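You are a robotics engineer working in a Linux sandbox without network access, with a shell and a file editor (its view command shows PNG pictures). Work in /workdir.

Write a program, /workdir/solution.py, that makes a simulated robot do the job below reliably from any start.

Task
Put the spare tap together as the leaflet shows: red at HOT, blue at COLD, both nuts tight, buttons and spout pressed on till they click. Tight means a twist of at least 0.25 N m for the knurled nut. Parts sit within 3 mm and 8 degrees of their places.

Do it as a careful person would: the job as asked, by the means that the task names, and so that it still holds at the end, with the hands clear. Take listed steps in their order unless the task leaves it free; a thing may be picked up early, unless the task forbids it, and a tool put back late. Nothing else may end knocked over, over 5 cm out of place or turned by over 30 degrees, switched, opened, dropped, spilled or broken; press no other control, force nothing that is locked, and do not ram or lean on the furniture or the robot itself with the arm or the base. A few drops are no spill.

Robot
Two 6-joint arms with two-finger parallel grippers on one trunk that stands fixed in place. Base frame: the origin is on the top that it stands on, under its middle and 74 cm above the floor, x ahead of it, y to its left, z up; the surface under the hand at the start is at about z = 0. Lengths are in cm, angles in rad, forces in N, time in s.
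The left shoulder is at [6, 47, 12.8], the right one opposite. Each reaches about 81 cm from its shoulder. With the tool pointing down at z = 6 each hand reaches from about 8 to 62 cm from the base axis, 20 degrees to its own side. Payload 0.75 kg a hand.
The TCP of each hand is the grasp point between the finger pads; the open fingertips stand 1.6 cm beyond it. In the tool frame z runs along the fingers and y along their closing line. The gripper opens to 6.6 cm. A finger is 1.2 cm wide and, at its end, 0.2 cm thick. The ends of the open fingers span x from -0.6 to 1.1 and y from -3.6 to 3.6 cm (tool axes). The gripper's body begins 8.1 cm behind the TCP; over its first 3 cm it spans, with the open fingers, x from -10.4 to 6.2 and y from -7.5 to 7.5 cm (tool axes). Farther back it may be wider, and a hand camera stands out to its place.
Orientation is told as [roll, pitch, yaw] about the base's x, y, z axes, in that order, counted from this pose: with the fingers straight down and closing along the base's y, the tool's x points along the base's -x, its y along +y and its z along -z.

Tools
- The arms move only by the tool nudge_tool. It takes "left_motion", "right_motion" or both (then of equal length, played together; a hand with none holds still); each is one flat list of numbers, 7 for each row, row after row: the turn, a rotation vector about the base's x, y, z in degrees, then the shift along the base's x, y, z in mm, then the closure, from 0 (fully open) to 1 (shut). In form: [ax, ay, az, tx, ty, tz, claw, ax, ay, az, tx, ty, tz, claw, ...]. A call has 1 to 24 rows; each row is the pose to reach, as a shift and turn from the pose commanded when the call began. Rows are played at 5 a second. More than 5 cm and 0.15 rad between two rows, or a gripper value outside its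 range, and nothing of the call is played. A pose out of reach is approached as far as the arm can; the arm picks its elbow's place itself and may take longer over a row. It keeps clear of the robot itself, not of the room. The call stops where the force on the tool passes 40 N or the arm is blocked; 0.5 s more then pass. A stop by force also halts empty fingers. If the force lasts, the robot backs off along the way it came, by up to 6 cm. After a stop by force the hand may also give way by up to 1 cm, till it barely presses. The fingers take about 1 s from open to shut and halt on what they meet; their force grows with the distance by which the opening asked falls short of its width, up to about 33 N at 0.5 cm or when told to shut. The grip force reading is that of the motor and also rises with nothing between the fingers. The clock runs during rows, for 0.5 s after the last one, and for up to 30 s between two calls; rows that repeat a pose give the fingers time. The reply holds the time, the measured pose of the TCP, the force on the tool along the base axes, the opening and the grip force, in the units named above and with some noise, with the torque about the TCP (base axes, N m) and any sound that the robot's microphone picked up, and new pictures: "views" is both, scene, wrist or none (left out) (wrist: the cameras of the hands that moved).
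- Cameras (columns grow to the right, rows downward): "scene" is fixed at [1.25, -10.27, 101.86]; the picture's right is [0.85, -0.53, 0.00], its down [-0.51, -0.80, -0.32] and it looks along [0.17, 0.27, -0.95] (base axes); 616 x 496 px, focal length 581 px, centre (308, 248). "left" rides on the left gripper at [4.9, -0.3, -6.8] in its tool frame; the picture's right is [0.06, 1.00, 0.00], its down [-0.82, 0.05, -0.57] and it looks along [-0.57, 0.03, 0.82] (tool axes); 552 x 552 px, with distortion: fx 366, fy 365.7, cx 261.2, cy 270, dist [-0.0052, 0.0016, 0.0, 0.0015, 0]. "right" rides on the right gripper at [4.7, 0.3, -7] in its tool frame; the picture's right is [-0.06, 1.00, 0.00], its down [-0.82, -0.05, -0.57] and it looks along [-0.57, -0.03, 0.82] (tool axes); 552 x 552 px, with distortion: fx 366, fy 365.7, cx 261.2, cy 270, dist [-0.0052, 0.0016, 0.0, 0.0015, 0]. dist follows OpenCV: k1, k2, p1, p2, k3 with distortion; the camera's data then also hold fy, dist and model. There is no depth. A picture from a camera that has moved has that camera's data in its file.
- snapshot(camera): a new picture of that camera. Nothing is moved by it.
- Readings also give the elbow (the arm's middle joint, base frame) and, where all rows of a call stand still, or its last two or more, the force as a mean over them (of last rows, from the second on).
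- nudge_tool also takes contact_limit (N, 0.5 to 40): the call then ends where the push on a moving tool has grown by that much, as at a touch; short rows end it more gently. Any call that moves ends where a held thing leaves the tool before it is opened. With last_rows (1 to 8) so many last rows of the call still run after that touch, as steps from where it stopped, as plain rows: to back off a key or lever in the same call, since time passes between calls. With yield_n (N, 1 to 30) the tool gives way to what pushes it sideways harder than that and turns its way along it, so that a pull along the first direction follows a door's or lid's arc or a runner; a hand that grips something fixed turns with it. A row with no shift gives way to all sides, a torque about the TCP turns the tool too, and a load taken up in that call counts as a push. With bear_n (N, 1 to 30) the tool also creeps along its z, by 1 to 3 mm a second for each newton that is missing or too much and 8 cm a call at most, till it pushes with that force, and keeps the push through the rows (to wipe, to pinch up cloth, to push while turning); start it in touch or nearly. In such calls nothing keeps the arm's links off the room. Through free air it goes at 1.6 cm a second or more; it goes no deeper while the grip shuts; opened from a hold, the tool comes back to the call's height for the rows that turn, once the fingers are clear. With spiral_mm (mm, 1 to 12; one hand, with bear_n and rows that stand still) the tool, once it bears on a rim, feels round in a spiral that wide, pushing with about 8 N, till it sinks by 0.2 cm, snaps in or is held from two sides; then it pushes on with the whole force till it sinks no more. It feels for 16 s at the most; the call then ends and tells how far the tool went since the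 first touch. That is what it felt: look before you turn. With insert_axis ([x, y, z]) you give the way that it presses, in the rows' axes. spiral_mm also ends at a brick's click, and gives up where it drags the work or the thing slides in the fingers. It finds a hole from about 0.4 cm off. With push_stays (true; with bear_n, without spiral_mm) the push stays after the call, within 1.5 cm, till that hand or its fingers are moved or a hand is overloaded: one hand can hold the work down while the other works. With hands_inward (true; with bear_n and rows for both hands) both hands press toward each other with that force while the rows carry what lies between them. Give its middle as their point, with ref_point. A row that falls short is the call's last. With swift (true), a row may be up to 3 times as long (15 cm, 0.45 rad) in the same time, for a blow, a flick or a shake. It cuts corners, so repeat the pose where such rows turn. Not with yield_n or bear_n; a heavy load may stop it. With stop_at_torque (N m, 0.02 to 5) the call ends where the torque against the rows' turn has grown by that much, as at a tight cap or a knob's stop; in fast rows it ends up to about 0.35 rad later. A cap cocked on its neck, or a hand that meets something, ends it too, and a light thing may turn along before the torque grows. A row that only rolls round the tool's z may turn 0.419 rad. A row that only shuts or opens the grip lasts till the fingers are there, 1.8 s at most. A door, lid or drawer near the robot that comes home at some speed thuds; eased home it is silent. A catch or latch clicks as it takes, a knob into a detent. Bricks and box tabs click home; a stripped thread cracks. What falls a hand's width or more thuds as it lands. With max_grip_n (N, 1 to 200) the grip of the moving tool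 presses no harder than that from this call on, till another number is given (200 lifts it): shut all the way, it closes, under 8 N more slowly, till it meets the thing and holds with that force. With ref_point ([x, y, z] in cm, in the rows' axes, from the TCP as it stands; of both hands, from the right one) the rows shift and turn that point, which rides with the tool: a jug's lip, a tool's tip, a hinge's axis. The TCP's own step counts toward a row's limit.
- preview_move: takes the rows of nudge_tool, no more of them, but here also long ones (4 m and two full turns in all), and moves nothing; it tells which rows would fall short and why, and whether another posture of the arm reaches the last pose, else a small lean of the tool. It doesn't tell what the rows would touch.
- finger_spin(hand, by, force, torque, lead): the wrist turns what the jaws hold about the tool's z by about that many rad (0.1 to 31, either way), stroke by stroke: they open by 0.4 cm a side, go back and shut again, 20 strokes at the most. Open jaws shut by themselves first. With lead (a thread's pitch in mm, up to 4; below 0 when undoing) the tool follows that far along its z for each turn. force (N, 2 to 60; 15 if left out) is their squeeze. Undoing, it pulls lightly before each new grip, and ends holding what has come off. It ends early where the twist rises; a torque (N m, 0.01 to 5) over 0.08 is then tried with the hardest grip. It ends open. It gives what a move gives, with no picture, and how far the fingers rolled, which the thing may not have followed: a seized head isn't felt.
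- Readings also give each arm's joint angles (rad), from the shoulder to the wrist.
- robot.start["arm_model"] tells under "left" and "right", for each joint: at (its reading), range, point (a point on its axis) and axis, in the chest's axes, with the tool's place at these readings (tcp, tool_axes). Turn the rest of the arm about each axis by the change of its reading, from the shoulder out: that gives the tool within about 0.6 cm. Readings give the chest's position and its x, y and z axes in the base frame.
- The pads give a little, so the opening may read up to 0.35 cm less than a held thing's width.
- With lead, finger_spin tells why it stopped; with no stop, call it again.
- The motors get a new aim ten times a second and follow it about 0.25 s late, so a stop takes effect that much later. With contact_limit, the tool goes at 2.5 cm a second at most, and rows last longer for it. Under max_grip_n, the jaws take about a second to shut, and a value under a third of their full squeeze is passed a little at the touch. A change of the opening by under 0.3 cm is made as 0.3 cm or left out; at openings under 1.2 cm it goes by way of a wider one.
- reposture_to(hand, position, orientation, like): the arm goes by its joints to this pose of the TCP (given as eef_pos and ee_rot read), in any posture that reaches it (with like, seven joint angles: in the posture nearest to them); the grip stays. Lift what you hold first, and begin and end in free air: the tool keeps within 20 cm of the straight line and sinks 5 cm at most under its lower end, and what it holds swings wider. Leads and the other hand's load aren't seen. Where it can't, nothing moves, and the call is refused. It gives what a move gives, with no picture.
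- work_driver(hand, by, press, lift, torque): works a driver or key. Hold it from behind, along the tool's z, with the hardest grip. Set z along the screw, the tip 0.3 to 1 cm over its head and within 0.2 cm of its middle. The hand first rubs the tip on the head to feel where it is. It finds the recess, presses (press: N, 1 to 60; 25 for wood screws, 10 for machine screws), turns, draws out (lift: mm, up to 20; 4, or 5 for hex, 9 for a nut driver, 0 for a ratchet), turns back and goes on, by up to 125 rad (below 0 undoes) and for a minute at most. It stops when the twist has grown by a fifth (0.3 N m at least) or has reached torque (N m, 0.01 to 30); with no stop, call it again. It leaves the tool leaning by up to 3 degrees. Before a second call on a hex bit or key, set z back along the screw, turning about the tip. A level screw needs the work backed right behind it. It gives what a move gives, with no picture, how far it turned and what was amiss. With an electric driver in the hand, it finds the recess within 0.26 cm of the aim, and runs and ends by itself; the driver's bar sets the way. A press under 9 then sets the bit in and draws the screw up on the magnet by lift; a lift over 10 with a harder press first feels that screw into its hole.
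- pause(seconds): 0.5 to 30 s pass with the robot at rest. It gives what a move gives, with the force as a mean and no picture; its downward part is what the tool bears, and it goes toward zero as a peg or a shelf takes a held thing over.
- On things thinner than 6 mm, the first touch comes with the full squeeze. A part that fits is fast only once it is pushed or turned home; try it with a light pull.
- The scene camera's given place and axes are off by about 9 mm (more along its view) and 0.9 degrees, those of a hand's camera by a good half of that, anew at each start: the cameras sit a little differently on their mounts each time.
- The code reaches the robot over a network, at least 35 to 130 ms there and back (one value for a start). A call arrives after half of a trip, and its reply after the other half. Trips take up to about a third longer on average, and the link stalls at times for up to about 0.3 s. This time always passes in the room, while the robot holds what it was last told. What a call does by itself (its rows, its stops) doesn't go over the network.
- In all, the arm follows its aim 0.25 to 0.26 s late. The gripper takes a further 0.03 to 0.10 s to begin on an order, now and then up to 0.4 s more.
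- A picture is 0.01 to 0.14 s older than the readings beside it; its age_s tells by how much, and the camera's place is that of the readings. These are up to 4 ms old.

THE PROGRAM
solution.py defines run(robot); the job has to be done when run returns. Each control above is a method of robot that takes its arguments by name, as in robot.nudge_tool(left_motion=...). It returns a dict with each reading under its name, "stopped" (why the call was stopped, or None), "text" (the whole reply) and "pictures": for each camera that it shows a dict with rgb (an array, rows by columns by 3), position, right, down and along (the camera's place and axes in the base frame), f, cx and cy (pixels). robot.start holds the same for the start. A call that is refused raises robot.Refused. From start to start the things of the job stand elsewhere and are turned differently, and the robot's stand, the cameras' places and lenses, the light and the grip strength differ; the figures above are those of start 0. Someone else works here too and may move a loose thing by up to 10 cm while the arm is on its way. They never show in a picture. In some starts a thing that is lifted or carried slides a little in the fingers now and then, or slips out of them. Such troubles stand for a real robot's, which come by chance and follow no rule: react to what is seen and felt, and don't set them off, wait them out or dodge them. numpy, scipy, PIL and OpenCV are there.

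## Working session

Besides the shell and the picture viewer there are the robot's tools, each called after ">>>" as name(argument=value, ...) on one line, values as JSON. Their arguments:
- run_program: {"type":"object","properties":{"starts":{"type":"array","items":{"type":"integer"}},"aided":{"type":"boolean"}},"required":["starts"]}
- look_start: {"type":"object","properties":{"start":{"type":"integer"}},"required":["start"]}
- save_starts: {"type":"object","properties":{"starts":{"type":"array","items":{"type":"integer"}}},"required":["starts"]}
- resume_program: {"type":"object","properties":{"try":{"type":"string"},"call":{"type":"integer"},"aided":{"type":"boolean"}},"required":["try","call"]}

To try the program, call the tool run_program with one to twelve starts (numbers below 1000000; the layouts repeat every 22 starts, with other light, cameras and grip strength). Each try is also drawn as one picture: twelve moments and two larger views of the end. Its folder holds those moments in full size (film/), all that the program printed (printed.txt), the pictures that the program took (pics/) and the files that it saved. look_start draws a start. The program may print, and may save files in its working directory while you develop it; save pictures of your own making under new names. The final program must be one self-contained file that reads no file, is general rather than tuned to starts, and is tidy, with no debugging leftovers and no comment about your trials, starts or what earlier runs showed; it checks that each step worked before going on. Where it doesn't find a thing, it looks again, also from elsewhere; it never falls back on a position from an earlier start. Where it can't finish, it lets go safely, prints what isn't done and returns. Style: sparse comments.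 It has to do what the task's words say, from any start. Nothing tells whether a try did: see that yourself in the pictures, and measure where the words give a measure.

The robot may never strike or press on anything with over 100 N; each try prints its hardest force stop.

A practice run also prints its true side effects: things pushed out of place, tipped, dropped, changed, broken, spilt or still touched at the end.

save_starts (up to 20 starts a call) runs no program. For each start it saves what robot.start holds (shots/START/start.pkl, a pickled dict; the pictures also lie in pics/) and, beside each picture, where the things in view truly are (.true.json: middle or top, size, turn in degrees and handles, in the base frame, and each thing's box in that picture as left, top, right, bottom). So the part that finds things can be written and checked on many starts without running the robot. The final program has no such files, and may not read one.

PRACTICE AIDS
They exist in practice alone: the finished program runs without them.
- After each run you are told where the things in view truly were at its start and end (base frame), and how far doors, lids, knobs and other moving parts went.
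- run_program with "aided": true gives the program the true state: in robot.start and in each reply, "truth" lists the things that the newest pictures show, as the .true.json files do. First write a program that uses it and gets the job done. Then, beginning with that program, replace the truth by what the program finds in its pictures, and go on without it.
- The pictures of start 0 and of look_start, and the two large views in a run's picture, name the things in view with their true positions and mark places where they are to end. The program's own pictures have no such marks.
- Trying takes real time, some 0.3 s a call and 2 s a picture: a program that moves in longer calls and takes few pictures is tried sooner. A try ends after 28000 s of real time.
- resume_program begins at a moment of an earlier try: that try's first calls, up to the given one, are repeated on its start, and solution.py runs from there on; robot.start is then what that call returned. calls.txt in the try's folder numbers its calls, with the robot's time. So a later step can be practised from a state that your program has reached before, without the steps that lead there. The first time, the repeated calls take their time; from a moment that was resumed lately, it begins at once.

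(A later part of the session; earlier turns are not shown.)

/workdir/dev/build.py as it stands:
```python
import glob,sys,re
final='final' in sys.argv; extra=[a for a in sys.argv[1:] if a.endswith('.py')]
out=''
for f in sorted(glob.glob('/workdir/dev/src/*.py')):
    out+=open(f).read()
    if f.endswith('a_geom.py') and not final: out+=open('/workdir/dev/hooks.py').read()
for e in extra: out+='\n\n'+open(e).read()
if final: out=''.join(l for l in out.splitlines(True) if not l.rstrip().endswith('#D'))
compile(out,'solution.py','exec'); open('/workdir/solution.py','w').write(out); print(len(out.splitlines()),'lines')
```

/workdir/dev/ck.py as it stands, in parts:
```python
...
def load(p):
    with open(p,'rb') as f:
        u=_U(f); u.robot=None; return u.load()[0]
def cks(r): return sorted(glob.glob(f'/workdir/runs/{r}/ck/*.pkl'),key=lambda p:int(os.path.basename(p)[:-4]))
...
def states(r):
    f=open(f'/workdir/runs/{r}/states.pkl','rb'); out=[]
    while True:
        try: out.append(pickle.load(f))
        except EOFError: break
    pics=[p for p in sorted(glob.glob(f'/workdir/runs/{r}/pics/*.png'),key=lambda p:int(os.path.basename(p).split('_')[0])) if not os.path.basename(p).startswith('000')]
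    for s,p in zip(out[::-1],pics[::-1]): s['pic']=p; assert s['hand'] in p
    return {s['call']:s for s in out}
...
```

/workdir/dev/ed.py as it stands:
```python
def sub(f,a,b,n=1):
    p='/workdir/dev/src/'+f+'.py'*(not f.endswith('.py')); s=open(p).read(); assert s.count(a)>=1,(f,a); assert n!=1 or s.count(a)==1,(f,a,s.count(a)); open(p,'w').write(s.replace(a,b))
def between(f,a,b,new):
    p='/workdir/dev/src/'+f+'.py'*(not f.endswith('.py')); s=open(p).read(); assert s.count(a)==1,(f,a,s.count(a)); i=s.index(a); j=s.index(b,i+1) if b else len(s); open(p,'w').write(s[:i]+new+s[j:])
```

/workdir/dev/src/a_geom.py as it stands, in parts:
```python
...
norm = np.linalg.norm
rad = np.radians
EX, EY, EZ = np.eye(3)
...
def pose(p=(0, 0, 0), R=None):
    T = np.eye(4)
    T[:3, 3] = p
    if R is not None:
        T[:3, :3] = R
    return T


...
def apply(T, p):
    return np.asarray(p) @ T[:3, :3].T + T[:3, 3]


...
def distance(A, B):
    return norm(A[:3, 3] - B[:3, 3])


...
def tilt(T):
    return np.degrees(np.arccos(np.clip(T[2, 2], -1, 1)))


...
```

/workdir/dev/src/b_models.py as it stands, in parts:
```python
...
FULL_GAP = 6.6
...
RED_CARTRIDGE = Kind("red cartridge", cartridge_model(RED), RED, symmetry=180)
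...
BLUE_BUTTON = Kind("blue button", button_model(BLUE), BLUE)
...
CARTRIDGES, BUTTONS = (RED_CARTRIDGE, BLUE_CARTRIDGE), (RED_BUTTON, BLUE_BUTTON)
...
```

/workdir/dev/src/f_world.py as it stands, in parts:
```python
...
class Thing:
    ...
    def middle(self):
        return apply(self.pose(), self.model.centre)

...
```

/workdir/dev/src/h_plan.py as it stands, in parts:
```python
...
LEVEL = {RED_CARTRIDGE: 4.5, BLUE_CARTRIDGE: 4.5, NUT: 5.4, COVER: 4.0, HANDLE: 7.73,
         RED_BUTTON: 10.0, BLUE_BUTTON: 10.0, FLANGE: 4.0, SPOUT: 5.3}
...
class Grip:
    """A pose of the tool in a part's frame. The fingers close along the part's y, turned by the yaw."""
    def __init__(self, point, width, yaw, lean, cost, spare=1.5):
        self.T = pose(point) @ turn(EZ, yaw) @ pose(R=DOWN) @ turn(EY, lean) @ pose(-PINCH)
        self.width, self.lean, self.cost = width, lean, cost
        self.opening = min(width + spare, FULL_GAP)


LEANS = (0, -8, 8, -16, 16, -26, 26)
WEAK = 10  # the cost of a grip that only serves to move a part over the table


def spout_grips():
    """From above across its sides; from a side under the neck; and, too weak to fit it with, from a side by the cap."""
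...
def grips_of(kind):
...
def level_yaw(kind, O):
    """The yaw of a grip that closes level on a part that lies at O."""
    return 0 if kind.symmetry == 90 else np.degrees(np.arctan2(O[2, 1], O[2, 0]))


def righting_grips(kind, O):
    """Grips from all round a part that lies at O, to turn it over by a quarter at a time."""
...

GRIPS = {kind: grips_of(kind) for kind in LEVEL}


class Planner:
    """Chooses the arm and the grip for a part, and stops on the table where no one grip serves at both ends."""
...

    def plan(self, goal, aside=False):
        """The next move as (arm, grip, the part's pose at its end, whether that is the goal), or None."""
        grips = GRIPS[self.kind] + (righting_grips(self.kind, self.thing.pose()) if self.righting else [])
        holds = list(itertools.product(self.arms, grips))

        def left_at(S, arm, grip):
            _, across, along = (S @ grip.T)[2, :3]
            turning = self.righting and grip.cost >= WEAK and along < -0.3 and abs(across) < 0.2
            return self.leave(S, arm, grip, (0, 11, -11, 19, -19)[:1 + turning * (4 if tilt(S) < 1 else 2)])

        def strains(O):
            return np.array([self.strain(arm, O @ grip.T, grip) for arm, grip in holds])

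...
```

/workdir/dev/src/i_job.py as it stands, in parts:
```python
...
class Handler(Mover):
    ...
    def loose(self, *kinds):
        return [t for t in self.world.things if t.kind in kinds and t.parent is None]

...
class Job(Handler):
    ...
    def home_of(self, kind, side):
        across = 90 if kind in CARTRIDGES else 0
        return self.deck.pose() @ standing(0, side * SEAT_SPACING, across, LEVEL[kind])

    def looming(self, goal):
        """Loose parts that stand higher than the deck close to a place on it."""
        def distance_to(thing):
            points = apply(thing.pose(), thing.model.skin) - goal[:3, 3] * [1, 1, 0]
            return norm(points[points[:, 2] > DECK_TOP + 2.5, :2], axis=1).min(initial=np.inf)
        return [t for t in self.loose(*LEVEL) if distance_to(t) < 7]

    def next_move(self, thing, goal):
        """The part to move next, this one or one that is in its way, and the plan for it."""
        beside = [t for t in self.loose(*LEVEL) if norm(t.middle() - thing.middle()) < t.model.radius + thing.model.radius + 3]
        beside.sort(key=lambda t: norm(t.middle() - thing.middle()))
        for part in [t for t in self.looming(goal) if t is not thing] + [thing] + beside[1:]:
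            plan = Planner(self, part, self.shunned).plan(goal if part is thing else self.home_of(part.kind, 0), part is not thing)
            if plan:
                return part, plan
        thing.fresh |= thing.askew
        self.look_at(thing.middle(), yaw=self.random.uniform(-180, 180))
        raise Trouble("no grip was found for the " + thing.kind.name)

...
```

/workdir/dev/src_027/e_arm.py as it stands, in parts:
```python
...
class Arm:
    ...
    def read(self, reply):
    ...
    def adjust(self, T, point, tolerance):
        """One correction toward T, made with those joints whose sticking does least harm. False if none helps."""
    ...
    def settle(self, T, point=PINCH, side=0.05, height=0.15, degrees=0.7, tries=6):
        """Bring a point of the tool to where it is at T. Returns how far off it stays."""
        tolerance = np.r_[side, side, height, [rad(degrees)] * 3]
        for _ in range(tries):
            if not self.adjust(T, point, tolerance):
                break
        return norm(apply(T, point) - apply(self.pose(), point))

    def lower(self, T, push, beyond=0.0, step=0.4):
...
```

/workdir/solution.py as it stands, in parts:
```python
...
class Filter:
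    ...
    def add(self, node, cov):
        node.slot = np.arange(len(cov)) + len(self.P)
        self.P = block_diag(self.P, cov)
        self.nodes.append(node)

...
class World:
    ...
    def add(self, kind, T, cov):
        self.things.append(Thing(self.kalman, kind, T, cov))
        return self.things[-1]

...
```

View /workdir/pics/m1.png

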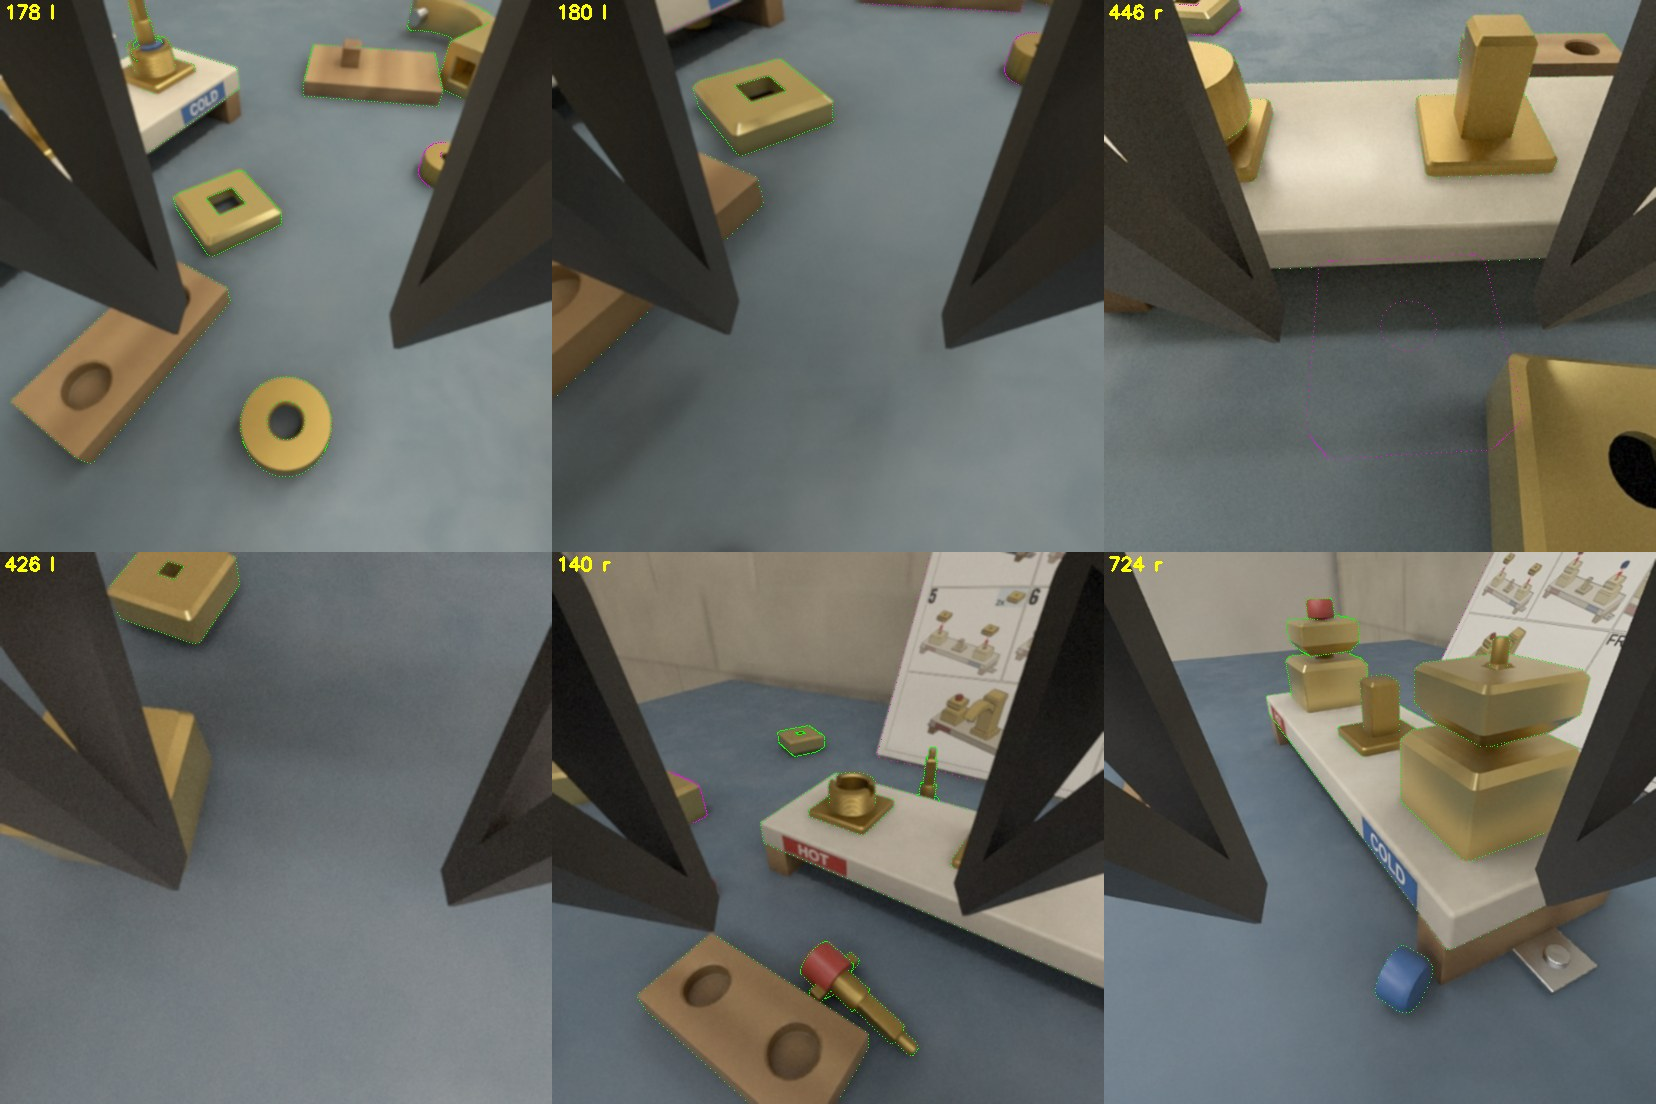

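```bash
cd /workdir; cat > /tmp/e.py <<'E'
exec(open('/workdir/dev/ed.py').read())
sub('h_plan','''GRIPS = {kind: grips_of(kind) for kind in LEVEL}
''','''def cramped_grips(kind, O):
    """Grips for a part that lies on its side against something: a cartridge by its foot, the rest across their faces."""
    if kind in CARTRIDGES:
        return [Grip((0, 0, 0.6), 2.08, level_yaw(kind, O) + yaw, side * lean, WEAK)
                for yaw in (0, 180) for side in (1, -1) for lean in (60, 75, 90, 105, 120)]
    thickness = kind.model.corners[:, 2].max()
    grips = [Grip((0, 0, 0.3 * kind.size), thickness, yaw, lean, WEAK) for yaw in (0, 180) for lean in LEANS]
    for grip in grips:
        grip.T = pose(kind.model.centre, O[:3, :3].T @ np.c_[np.cross(O[:3, 2], EZ), O[:3, 2], EZ]) @ grip.T
        grip.T[:3, :3] = Rotation.from_matrix(grip.T[:3, :3]).as_matrix()
    return grips


GRIPS = {kind: grips_of(kind) for kind in LEVEL}
''')
sub('h_plan','''    def plan(self, goal, aside=False):
        """The next move as (arm, grip, the part's pose at its end, whether that is the goal), or None."""
        grips = GRIPS[self.kind] + (righting_grips(self.kind, self.thing.pose()) if self.righting else [])
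        holds = list(itertools.product(self.arms, grips))
''','''    def grips(self, cramped):
        O = self.thing.pose()
        grips = GRIPS[self.kind] + (righting_grips(self.kind, O) if self.righting else [])
        if cramped and self.righting and abs(tilt(O) - 90) < 20:
            grips += cramped_grips(self.kind, O)
        return grips + [grip.narrowed() for grip in grips if cramped]

    def plan(self, goal, aside, cramped):
        """The next move as (arm, grip, the part's pose at its end, whether that is the goal), or None."""
        holds = list(itertools.product(self.arms, self.grips(cramped)))
''')
sub('h_plan','''        self.opening = min(width + spare, FULL_GAP)

''','''        self.opening = min(width + spare, FULL_GAP)

    def narrowed(self):
        grip = copy.copy(self)
        grip.opening, grip.cost = self.width + 0.6, self.cost + 3
        return grip

''')
sub('i_job','''        for part in [t for t in self.looming(goal) if t is not thing] + [thing] + beside[1:]:
            plan = Planner(self, part, self.shunned).plan(goal if part is thing else self.home_of(part.kind, 0), part is not thing)
''','''        options = [(t, False) for t in self.looming(goal) if t is not thing] + [(thing, False), (thing, True)]
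        for part, cramped in options + [(t, False) for t in beside[1:]]:
            aside = part is not thing
            plan = Planner(self, part, self.shunned).plan(self.home_of(part.kind, 0) if aside else goal, aside, cramped)
''')
sub('e_arm','''        tolerance = np.r_[side, side, height, [rad(degrees)] * 3]
        for _ in range(tries):
            if not self.adjust(T, point, tolerance):
                break
        return norm(apply(T, point) - apply(self.pose(), point))
''','''        tolerance, least = np.r_[side, side, height, [rad(degrees)] * 3], np.inf
        for count in range(tries + 5):
            miss = norm(apply(T, point) - apply(self.pose(), point))
            jumped, least = miss > least + 0.1, min(least, miss)
            if count >= tries + 4 * jumped or not self.adjust(T, point, tolerance):
                break
        return miss
''')
E
python /tmp/e.py; python dev/build.py; cat > dev/t39.py <<'E'
exec(open('/workdir/dev/ck.py').read())
import time
for r,c,kind in (('033_start17',140,RED_CARTRIDGE),('033_start28',724,BLUE_BUTTON)):
    job=load(cks(r)[-1]); s=states(r)[c]
    for t in job.world.things:
        o=[s['camera']@T for n,T,_,_ in s['things'] if n==t.kind.name and t.parent is None]
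        if o and t.kind.loose: t.local=min(o,key=lambda O:distance(O,t.local))
    th=job.loose(kind)[0]; th.askew=True; print(th.middle(),tilt(th.pose()))
    for cr in (False,True):
        t0=time.time(); pl=Planner(job,th).plan(job.home_of(kind,-1),False,cr)
        print(pl and (pl[0].hand,pl[1].lean,pl[1].width,pl[1].opening,round(tilt(pl[2]))),round(time.time()-t0))
E
python dev/t39.py
```

```text
2426 lines
[25.39 -1.58  0.79] 99.62371675506053
None 0
None 0
[24.35 -4.24  0.98] 90.01168476196713
None 0
('right', 26, np.float64(1.17), np.float64(2.67), 90) 23
```

```bash
cd /workdir; python dev/build.py final; cat dev/build.py; awk 'length>130{print FILENAME": "FNR": "length}' solution.py | wc -l;  awk 'length>130{print FNR": "$0}' solution.py; python - <<'E'
import re,collections,ast
s=open('/workdir/solution.py').read()
c=collections.Counter(re.findall(r'[A-Za-z_]\w*',s))
t=ast.parse(s); names=set()
for n in ast.walk(t):
    if isinstance(n,(ast.FunctionDef,ast.ClassDef)): names.add(n.name)
    if isinstance(n,ast.Name) and isinstance(n.ctx,ast.Store): names.add(n.id)
    if isinstance(n,ast.Attribute) and isinstance(n.ctx,ast.Store): names.add(n.attr)
    if isinstance(n,ast.alias): names.add(n.asname or n.name)
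    if isinstance(n,ast.arg): names.add(n.arg)
print([n for n in names if c[n]<2])
# attributes stored but never loaded; locals never loaded
st={n.attr for n in ast.walk(t) if isinstance(n,ast.Attribute) and isinstance(n.ctx,ast.Store)}
ld={n.attr for n in ast.walk(t) if isinstance(n,ast.Attribute) and isinstance(n.ctx,ast.Load)}
print('attrs',st-ld)
for f in ast.walk(t):
    if isinstance(f,ast.FunctionDef):
        S={n.id for n in ast.walk(f) if isinstance(n,ast.Name) and isinstance(n.ctx,ast.Store)}|{a.arg for a in f.args.args}
        L={n.id for n in ast.walk(f) if isinstance(n,ast.Name) and isinstance(n.ctx,ast.Load)}
        if S-L-{'_','self'}: print(f.name,S-L)
E
sed -n 1,215p solution.py
```

```text
2319 lines
import glob,sys,re
final='final' in sys.argv; extra=[a for a in sys.argv[1:] if a.endswith('.py')]
out=''
for f in sorted(glob.glob('/workdir/dev/src/*.py')):
    out+=open(f).read()
    if f.endswith('a_geom.py') and not final: out+=open('/workdir/dev/hooks.py').read()
for e in extra: out+='\n\n'+open(e).read()
if final: out=''.join(l for l in out.splitlines(True) if not l.rstrip().endswith('#D'))
compile(out,'solution.py','exec'); open('/workdir/solution.py','w').write(out); print(len(out.splitlines()),'lines')
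4
519:         value, first = ramp(red - 0.3 * np.maximum(yellow - 0.4, 0), *((0.15, 0.8) if BRASS not in (inner, outer) else (0.4, 0.9))), RED
1150:                  for yaw in range(0, 360, 30 if lean % 180 else 360) for roll in range(0, kind.symmetry or 1, 30 if lean % 180 else 15)]
1887:         return A @ spread([0.08 * scale, 0.03 * scale ** 0.5, 0.08 * scale], [0.7 * scale ** 0.5, 2.0 * scale, 0.7 * scale ** 0.5]) @ A.T
2196:         self.release(arm, self.deck, self.deck.pose() @ home @ pose(height * EZ * (kind in SEATED)), spread([0.05, 0.05, 0.05], 1.0))
['edge_of', 'stretch', 'heading']
attrs {'seen', 'edge_of', 'lean'}
press {'left'}
"""Assemble the spare tap. Lengths are in cm; poses are 4x4 matrices."""
import copy
import itertools
from contextlib import suppress
from functools import cached_property

import cv2
import numpy as np
from scipy.linalg import block_diag
from scipy.sparse.csgraph import dijkstra
from scipy.spatial import ConvexHull
from scipy.spatial.transform import Rotation

norm = np.linalg.norm
rad = np.radians
EX, EY, EZ = np.eye(3)


# ---------------------------------------------------------------- geometry

def unit(v):
    return v / (norm(v, axis=-1, keepdims=True) + 1e-12)


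def rot(v):
    x, y, z = v
    a = np.sqrt(x * x + y * y + z * z) + 1e-12
    k = np.array([[0, -z, y], [z, 0, -x], [-y, x, 0]]) / a
    return np.eye(3) + np.sin(a) * k + (1 - np.cos(a)) * k @ k


def rotvec(R):
    return Rotation.from_matrix(R[:3, :3]).as_rotvec()


def pose(p=(0, 0, 0), R=None):
    T = np.eye(4)
    T[:3, 3] = p
    if R is not None:
        T[:3, :3] = R
    return T


def turn(axis, degrees):
    return pose(R=rot(axis * rad(degrees)))


def inv(T):
    return pose(-T[:3, :3].T @ T[:3, 3], T[:3, :3].T)


def apply(T, p):
    return np.asarray(p) @ T[:3, :3].T + T[:3, 3]


def twist(x):
    return pose(x[:3], rot(x[3:]))


def untwist(T):
    return np.r_[T[:3, 3], rotvec(T)]


def shifted(T, d):
    return pose(T[:3, 3] + d, T[:3, :3])


def blend(A, B, s):
    return pose(A[:3, 3] * (1 - s) + B[:3, 3] * s, rot(rotvec(B[:3, :3] @ A[:3, :3].T) * s) @ A[:3, :3])


def distance(A, B):
    return norm(A[:3, 3] - B[:3, 3])


def angle(A, B):
    return np.degrees(np.arccos(np.clip((np.sum(A[:3, :3] * B[:3, :3]) - 1) / 2, -1, 1)))


def tilt(T):
    return np.degrees(np.arccos(np.clip(T[2, 2], -1, 1)))


def heading(T):
    return np.degrees(np.arctan2(T[1, 0] - T[0, 1], T[0, 0] + T[1, 1]))


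def standing(x, y, yaw=0.0, z=0.0):
    return pose((x, y, z), rot(EZ * rad(yaw)))


def adjoint(T):
    """Maps a small twist in T's own frame to the frame that T is given in."""
    A = np.zeros((6, 6))
    A[:3, :3] = A[3:, 3:] = T[:3, :3]
    A[:3, 3:] = np.cross(T[:3, 3], T[:3, :3].T).T
    return A


def thin_out(points, cell):
    return points[np.unique(np.round(points / cell), axis=0, return_index=True)[1]]


def spread(shift, degrees, T=None):
    """Covariance of a twist with these deviations; with T they are along the base's axes, for a twist of T."""
    cov = np.diag(np.r_[np.broadcast_to(shift, 3), rad(np.broadcast_to(degrees, 3))] ** 2)
    A = np.eye(6) if T is None else adjoint(pose(R=T[:3, :3].T))
    return A @ cov @ A.T


# ------------------------------------------------------------ solid models

TABLE, BRASS, WHITE, RED, BLUE, WOOD, DARK, HOLE = range(8)


def circle(r, z, n=28):
    a = (np.arange(n) + 0.5) * 2 * np.pi / n
    return np.c_[1.004 * r * np.cos(a), 1.004 * r * np.sin(a), np.full(n, z)]


def rect(hx, hy, z, r=0.0):
    steps = (0.0, 45.0, 90.0) if r else (0.0,)
    return np.array([[sx * (hx - r) + r * np.cos(rad(90 * k + a)), sy * (hy - r) + r * np.sin(rad(90 * k + a)), z]
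                     for k, (sx, sy) in enumerate(((1, 1), (-1, 1), (-1, -1), (1, -1))) for a in steps])


class Model:
    """Convex pieces for ray casting and collisions, and points along their edges for fitting."""

    def __init__(self, spacing=0.2):
        self.spacing = spacing
        self.pieces, self.edges, self.holes = [], [], []

    def loft(self, rings, material, at=(0, 0, 0), convex=True, fitted=True, creases=()):
        """Add a solid through these rings of points. The rings named as creases show as lines from near by."""
        V = np.array(rings, float) + at
        nxt = np.roll(V, -1, 1)
        side = unit(np.cross(nxt[1:] - V[:-1], V[1:] - nxt[:-1]) * np.sign(
            np.cross(V[0] - V[0].mean(0), nxt[0] - V[0]).sum(0) @ (V[1].mean(0) - V[0].mean(0))))
        cap = unit(np.cross(V - V.mean(1, keepdims=True), nxt - V).sum(1))
        cap *= np.sign(cap[0] @ (V[1].mean(0) - V[0].mean(0)))
        for a, b in [(0, len(V) - 1)] if convex else [(k, k + 1) for k in range(len(V) - 1)]:
            pts = V[a:b + 1].reshape(-1, 3)
            n = np.vstack([side[a:b].reshape(-1, 3), -cap[a], cap[b]])
            centre = pts.mean(0)
            self.pieces.append((n, (pts @ n.T).max(0), material, centre, norm(pts - centre, axis=1).max(), pts))
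        if fitted:
            faces = np.concatenate([np.broadcast_to(-cap[0], V[:1].shape), side, np.broadcast_to(cap[-1], V[:1].shape)])
            for k in range(len(V)):
                self._edge(V[k], nxt[k], faces[k], faces[k + 1], material, k in creases)
            self._edge(V[:-1], V[1:], np.roll(side, 1, 1), side, material, False)
        return self

    def box(self, lo, hi, material, fitted=True):
        c, h = (np.array(lo) + hi) / 2, (np.array(hi) - lo) / 2
        return self.loft([rect(h[0], h[1], -h[2]), rect(h[0], h[1], h[2])], material, c, fitted=fitted, creases=(1,))

    def hole(self, ring, up=1.0):
        n = np.broadcast_to(EZ * up, ring.shape)
        a, b = ring, np.roll(ring, -1, 0)
        self._edge(a, b, n, unit(np.cross(EZ, b - a)), HOLE, False)
        self.holes += [ring] * (up > 0)
        return self

    def _edge(self, a, b, n1, n2, material, sharp):
        rows = np.concatenate([a, b, n1, n2], -1).reshape(-1, 12)
        self.edges.append(np.c_[rows, np.tile((material, sharp), (len(rows), 1))])

    def done(self):
        E = np.vstack(self.edges)
        length = norm(E[:, 3:6] - E[:, :3], axis=1)
        count = np.maximum(1, np.round(length / self.spacing)).astype(int)
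        self.edge_of = i = np.repeat(np.arange(len(E)), count)
        self.share = np.concatenate([(np.arange(c) + 0.5) / c for c in count])[:, None]
        self.points = E[i, :3] * (1 - self.share) + E[i, 3:6] * self.share
        self.tangent = unit(E[i, 3:6] - E[i, :3])
        self.n1, self.n2, self.material = E[i, 6:9], E[i, 9:12], E[i, 12].astype(int)
        self.length, self.sharp = (length / count)[i], E[i, 13] > 0
        self.corners = np.vstack([p[5] for p in self.pieces])
        self.centre = (self.corners.min(0) + self.corners.max(0)) / 2
        self.radius = norm(self.corners - self.centre, axis=1).max()
        self.probes = np.vstack([0.75 * p[5][::1 + len(p[5]) // 24] + 0.25 * p[3] for p in self.pieces])
        self.skin = thin_out(self.points, 0.6)
        return self

    def cast(self, origin, rays):
        """Distance and material of the first hit of each unit ray."""
        depth, material = np.full(len(rays), np.inf), np.zeros(len(rays), int)
        for n, d, mat, centre, radius, _ in self.pieces:
            c = centre - origin
            i = np.flatnonzero(c @ c - np.maximum(rays @ c, 0) ** 2 < radius ** 2)
            if len(i):
                slope = rays[i] @ n.T + 1e-12
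                t = (d - n @ origin) / slope
                enter = np.where(slope < 0, t, -np.inf).max(1)
                hit = (enter < np.where(slope > 0, t, np.inf).min(1)) & (enter > 0) & (enter < depth[i])
                depth[i[hit]], material[i[hit]] = enter[hit], mat
        return depth, material

    def clearance(self, points, limit=3.0):
        """Roughly the distance of each point from the model, up to the limit."""
        out = np.full(len(points), float(limit))
        for n, d, _, centre, radius, _ in self.pieces:
            i = np.flatnonzero(((points - centre) ** 2).sum(1) < (radius + limit) ** 2)
            if len(i):
                out[i] = np.minimum(out[i], (points[i] @ n.T - d).max(1))
        return out


DECK_TOP, SEAT_SPACING = 4.0, 10.0
SPOUT_WEIGHT, SPOUT_BALANCE = 4.5, (-1.6, 0, 6.0)
FULL_GAP = 6.6
PINCH = np.array([0.35, 0.0, 1.25])  # where the fingertips meet a part, in the tool frame
```

```bash
cd /workdir; sed -n 1,120p dev/src/c_view.py; cat dev/src/d_kin.py; grep -n "\.share\|\.seen\b\|heading(\|\.lean\b" dev/src/*.py | grep -v "#D" | cut -c1-170
```

```text
# ------------------------------------------------------------------ vision

def ramp(x, lo, hi):
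    return np.clip((x - lo) / (hi - lo), 0, 1)


def table_colour(rgb, known=None):
    """The table's tint in this picture. It is the bluest of the large surfaces."""
    r, g, b = np.log(cv2.blur(rgb.astype(np.float32), (5, 5))[::4, ::4].reshape(-1, 3) + 6).T
    tint = np.c_[(r + g) / 2 - b, r - g]
    if known is None:
        return np.median(tint[tint[:, 0] < np.percentile(tint[:, 0], 3) + 0.1], 0)
    plain = norm(tint - known, axis=1) < 0.1
    return (known + np.median(tint[plain], 0)) / 2 if plain.mean() > 0.12 else known


class View:
    """A picture with its lens, and maps of how much each pixel looks like each material."""

    def __init__(self, picture, balance):
        self.f, self.fy = picture["f"], picture.get("fy", picture["f"])
        self.cx, self.cy = picture["cx"], picture["cy"]
        self.dist = np.array(picture.get("dist", np.zeros(5)), float)
        u, _, vt = np.linalg.svd(np.array([picture["right"], picture["down"], picture["along"]], float).T)
        self.told = pose(picture["position"], u @ vt)
        self.rgb = cv2.GaussianBlur(picture["rgb"].astype(np.float32), (0, 0), 0.7)
        self.height, self.width = self.rgb.shape[:2]
        r, g, b = np.moveaxis(np.log(self.rgb + 6), 2, 0)
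        self.yellow = (r + g) / 2 - b - balance[0]
        self.red = r - g - balance[1]
        self.light = (r + g + b) / 3
        self.maps = np.dstack([self.yellow, self.red, self.light]).astype(np.float32)
        self.blocked = np.zeros(self.rgb.shape[:2], np.float32)
        warm = self.red - 0.3 * self.yellow
        self.looks = {
            TABLE: ramp(np.abs(self.yellow), 0.14, 0.08) * ramp(np.abs(self.red), 0.12, 0.07),
            BRASS: ramp(self.yellow, 0.36, 0.54) * ramp(warm, 0.17, 0.12),
            WOOD: ramp(self.yellow, 0.42, 0.52) * ramp(warm, 0.13, 0.18) * ramp(warm, 0.42, 0.3),
            RED: ramp(warm, 0.3, 0.5),
            BLUE: ramp(-self.yellow, 0.1, 0.25),
        }
        plain = self.light[self.looks[TABLE] > 0.5]
        level = np.median(plain) if len(plain) > 2000 else np.median(self.light) - 0.3
        self.looks[WHITE] = (ramp(self.yellow, 0.14, 0.22) * ramp(self.yellow, 0.55, 0.45) * ramp(warm, 0.25, 0.2)
                             * ramp(self.light - level, -0.1, 0.15))

    def _distortion(self, x, y):
        k1, k2, p1, p2, k3 = self.dist
        r2 = np.minimum(x * x + y * y, 3)
        k = r2 * (k1 + r2 * (k2 + r2 * k3))
        return x * k + 2 * p1 * x * y + p2 * (r2 + 2 * x * x), y * k + p1 * (r2 + 2 * y * y) + 2 * p2 * x * y

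    def project(self, P):
        z = np.maximum(P[..., 2], 0.5)
        x, y = P[..., 0] / z, P[..., 1] / z
        dx, dy = self._distortion(np.clip(x, -2, 2), np.clip(y, -2, 2))
        return np.stack([(x + dx) * self.f + self.cx, (y + dy) * self.fy + self.cy], -1)

    def rays(self, uv):
        x, y = (uv[..., 0] - self.cx) / self.f, (uv[..., 1] - self.cy) / self.fy
        dx, dy = self._distortion(x, y)
        return unit(np.stack([x - dx, y - dy, np.ones_like(x)], -1))

    def inside(self, uv, margin=3):
        return (uv > margin).all(-1) & (uv[..., 0] < self.width - 1 - margin) & (uv[..., 1] < self.height - 1 - margin)

    def sample(self, image, uv):
        flat = uv.reshape(len(uv), -1, 2).astype(np.float32)
        out = cv2.remap(image, flat[..., 0], flat[..., 1], cv2.INTER_LINEAR, borderMode=cv2.BORDER_REPLICATE)
        return out.reshape(uv.shape[:-1] + image.shape[2:])

    def outlines(self, model, T):
        """Picture polygons of a model's pieces, the farthest first, then of its holes."""
        shapes = []
        for piece in sorted(model.pieces, key=lambda p: -norm(apply(T, p[3]))):
            P = apply(T, piece[5])
            if P[:, 2].min() < 1 < P[:, 2].max():
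                a, b = P[P[:, 2] >= 1][:, None], P[P[:, 2] < 1][None]
                P = np.vstack([a[:, 0], (a + (b - a) * (a[..., 2:] - 1) / (a[..., 2:] - b[..., 2:])).reshape(-1, 3)])
            if P[:, 2].min() > 0.9:
                shapes.append((cv2.convexHull(self.project(P).astype(np.float32))[:, 0], piece[2]))
        eye = inv(T)[:3, 3]
        return shapes + [(self.project(apply(T, ring)), HOLE) for ring in model.holes if eye[2] > ring[0, 2]]

    def mask(self, model, T, grow=0):
        out = np.zeros((self.height, self.width), np.uint8)
        for polygon, _ in self.outlines(model, T):
            corners = np.round(polygon * 8).astype(np.int32)
            cv2.fillConvexPoly(out, corners, 1, shift=3)
            if grow:
                cv2.polylines(out, [corners], True, 1, 2 * grow, shift=3)
        return out

    def agreement(self, model, T, others):
        """The share of a model that is in plain sight, and the share of that where the table shows instead."""
        P = apply(T, model.probes)
        uv = self.project(P)
        clear = self.inside(uv) & (P[:, 2] > 1.5) & (self.sample(self.blocked, uv) < 0.01)
        if clear.any():
            clear &= cast(others, unit(P))[0] > model.cast(inv(T)[:3, 3], unit(P) @ T[:3, :3])[0] - 0.1
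        return clear.mean(), self.sample(self.looks[TABLE], uv)[clear].sum() / max(clear.sum(), 1)


class Evidence:
    """Coarse maps of what speaks for or against each material, where the picture is not yet accounted for."""

    def __init__(self, view, unexplained, step):
        self.view, self.step, self.pad = view, step, 40

        def coarse(image):
            small = cv2.resize(image.astype(np.float32), None, fx=1 / step, fy=1 / step, interpolation=cv2.INTER_AREA)
            return cv2.copyMakeBorder(small, *[self.pad] * 4, cv2.BORDER_CONSTANT)

        self.of = {m: coarse(view.looks[m] * unexplained) for m in (BRASS, WHITE, RED, BLUE, WOOD)}
        table, total = coarse(view.looks[TABLE] * (view.blocked < 0.01)), sum(self.of.values())
        self.inner = {m: 1.4 * e - 0.4 * total - 2 * table for m, e in self.of.items()}
        self.inner[HOLE] = 0.3 * table - 0.5 * self.of[BRASS]



# -------------------------------------------------------------- kinematics

DOWN = np.diag([-1.0, 1, -1])
ELBOW, WRIST, SPIN = np.eye(6)[[2, 4, 5]]


class Chain:
    """One arm's links, from the robot's own arm model. Joints: waist, shoulder, elbow, roll, wrist, spin."""

    def __init__(self, start, hand):
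        model, used = start["arm_model"][hand], [0, 1, 3, 4, 5, 6]
        chest = pose(start["chest position"], np.array(start["chest axes"]).T)
        point = apply(chest, np.array(model["point"])[used])
        self.shoulder = point[1]
        self.upper, self.fore = norm(point[2] - point[1]), norm(point[4] - point[2])
        self.hand = norm(apply(chest, model["tcp"]) - point[4])
        self.side = 1 if hand == "left" else -1
        rise = np.arcsin((point[2, 2] - point[1, 2]) / self.upper)
        if (point[2] - point[1])[:2] @ (point[4] - point[1])[:2] < 0:
            rise = np.pi - rise
        self.crank = np.pi / 2 - rise - model["at"][1]
        limits = np.array(model["range"])[used]
        self.low, self.high = limits[:, 0], limits[:, 1]

    def frames(self, q):
        """Tool pose, and a point and the axis of each joint."""
        A = rot(EZ * q[0])
        B = A @ rot(EY * (q[1] + self.crank - np.pi / 2))
        C = A @ rot(EY * (q[1] + q[2] - np.pi / 2))
        D = C @ rot(EX * q[3])
        E = D @ rot(EY * q[4])
        elbow = self.shoulder + B[:, 0] * self.upper
        wrist = elbow + C[:, 0] * self.fore
        R = E @ rot(EX * q[5]) @ np.array([[0, 0, 1.0], [0, 1, 0], [-1, 0, 0]])
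        points = np.array([self.shoulder, self.shoulder, elbow, wrist, wrist, wrist])
        return pose(wrist + E[:, 0] * self.hand, R), points, np.array([EZ, A[:, 1], A[:, 1], C[:, 0], D[:, 1], E[:, 0]])

    def tool(self, q):
        return self.frames(q)[0]

    def jacobian(self, q):
        """Shift and turn of the TCP, in base axes, for each joint."""
        T, points, axes = self.frames(q)
        return np.vstack([np.cross(axes, T[:3, 3] - points).T, axes.T])

    def stretch(self, T):
        return norm(T[:3, 3] - T[:3, 2] * self.hand - self.shoulder)

    def joints(self, T):
        w = T[:3, 3] - T[:3, 2] * self.hand - self.shoulder
        a, b = self.upper, self.fore
        d = np.clip(norm(w), 5, a + b - 1e-3)
        waist = np.arctan2(w[1], w[0])
        rise = np.arctan2(w[2], np.hypot(w[0], w[1])) + np.arccos((a * a + d * d - b * b) / (2 * a * d))
        bend = np.pi - np.arccos((a * a + b * b - d * d) / (2 * a * b))
        M = (rot(EZ * waist) @ rot(EY * (bend - rise))).T @ T[:3, :3]
        wrist, roll = np.arccos(np.clip(M[0, 2], -1, 1)), np.arctan2(M[1, 2], -M[2, 2])
        N = (rot(EX * roll) @ rot(EY * wrist)).T @ M
        return np.array([waist, np.pi / 2 - rise - self.crank, bend + self.crank, roll, wrist, np.arctan2(N[2, 1], N[1, 1])])
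dev/src/a_geom.py:84:def heading(T):
dev/src/a_geom.py:174:        self.share = np.concatenate([(np.arange(c) + 0.5) / c for c in count])[:, None]
dev/src/a_geom.py:175:        self.points = E[i, :3] * (1 - self.share) + E[i, 3:6] * self.share
dev/src/c_view.py:264:        self.T, self.quality, self.amount, self.seen = T, quality, amount, seen
dev/src/h_plan.py:18:        self.width, self.lean, self.cost = width, lean, cost
```

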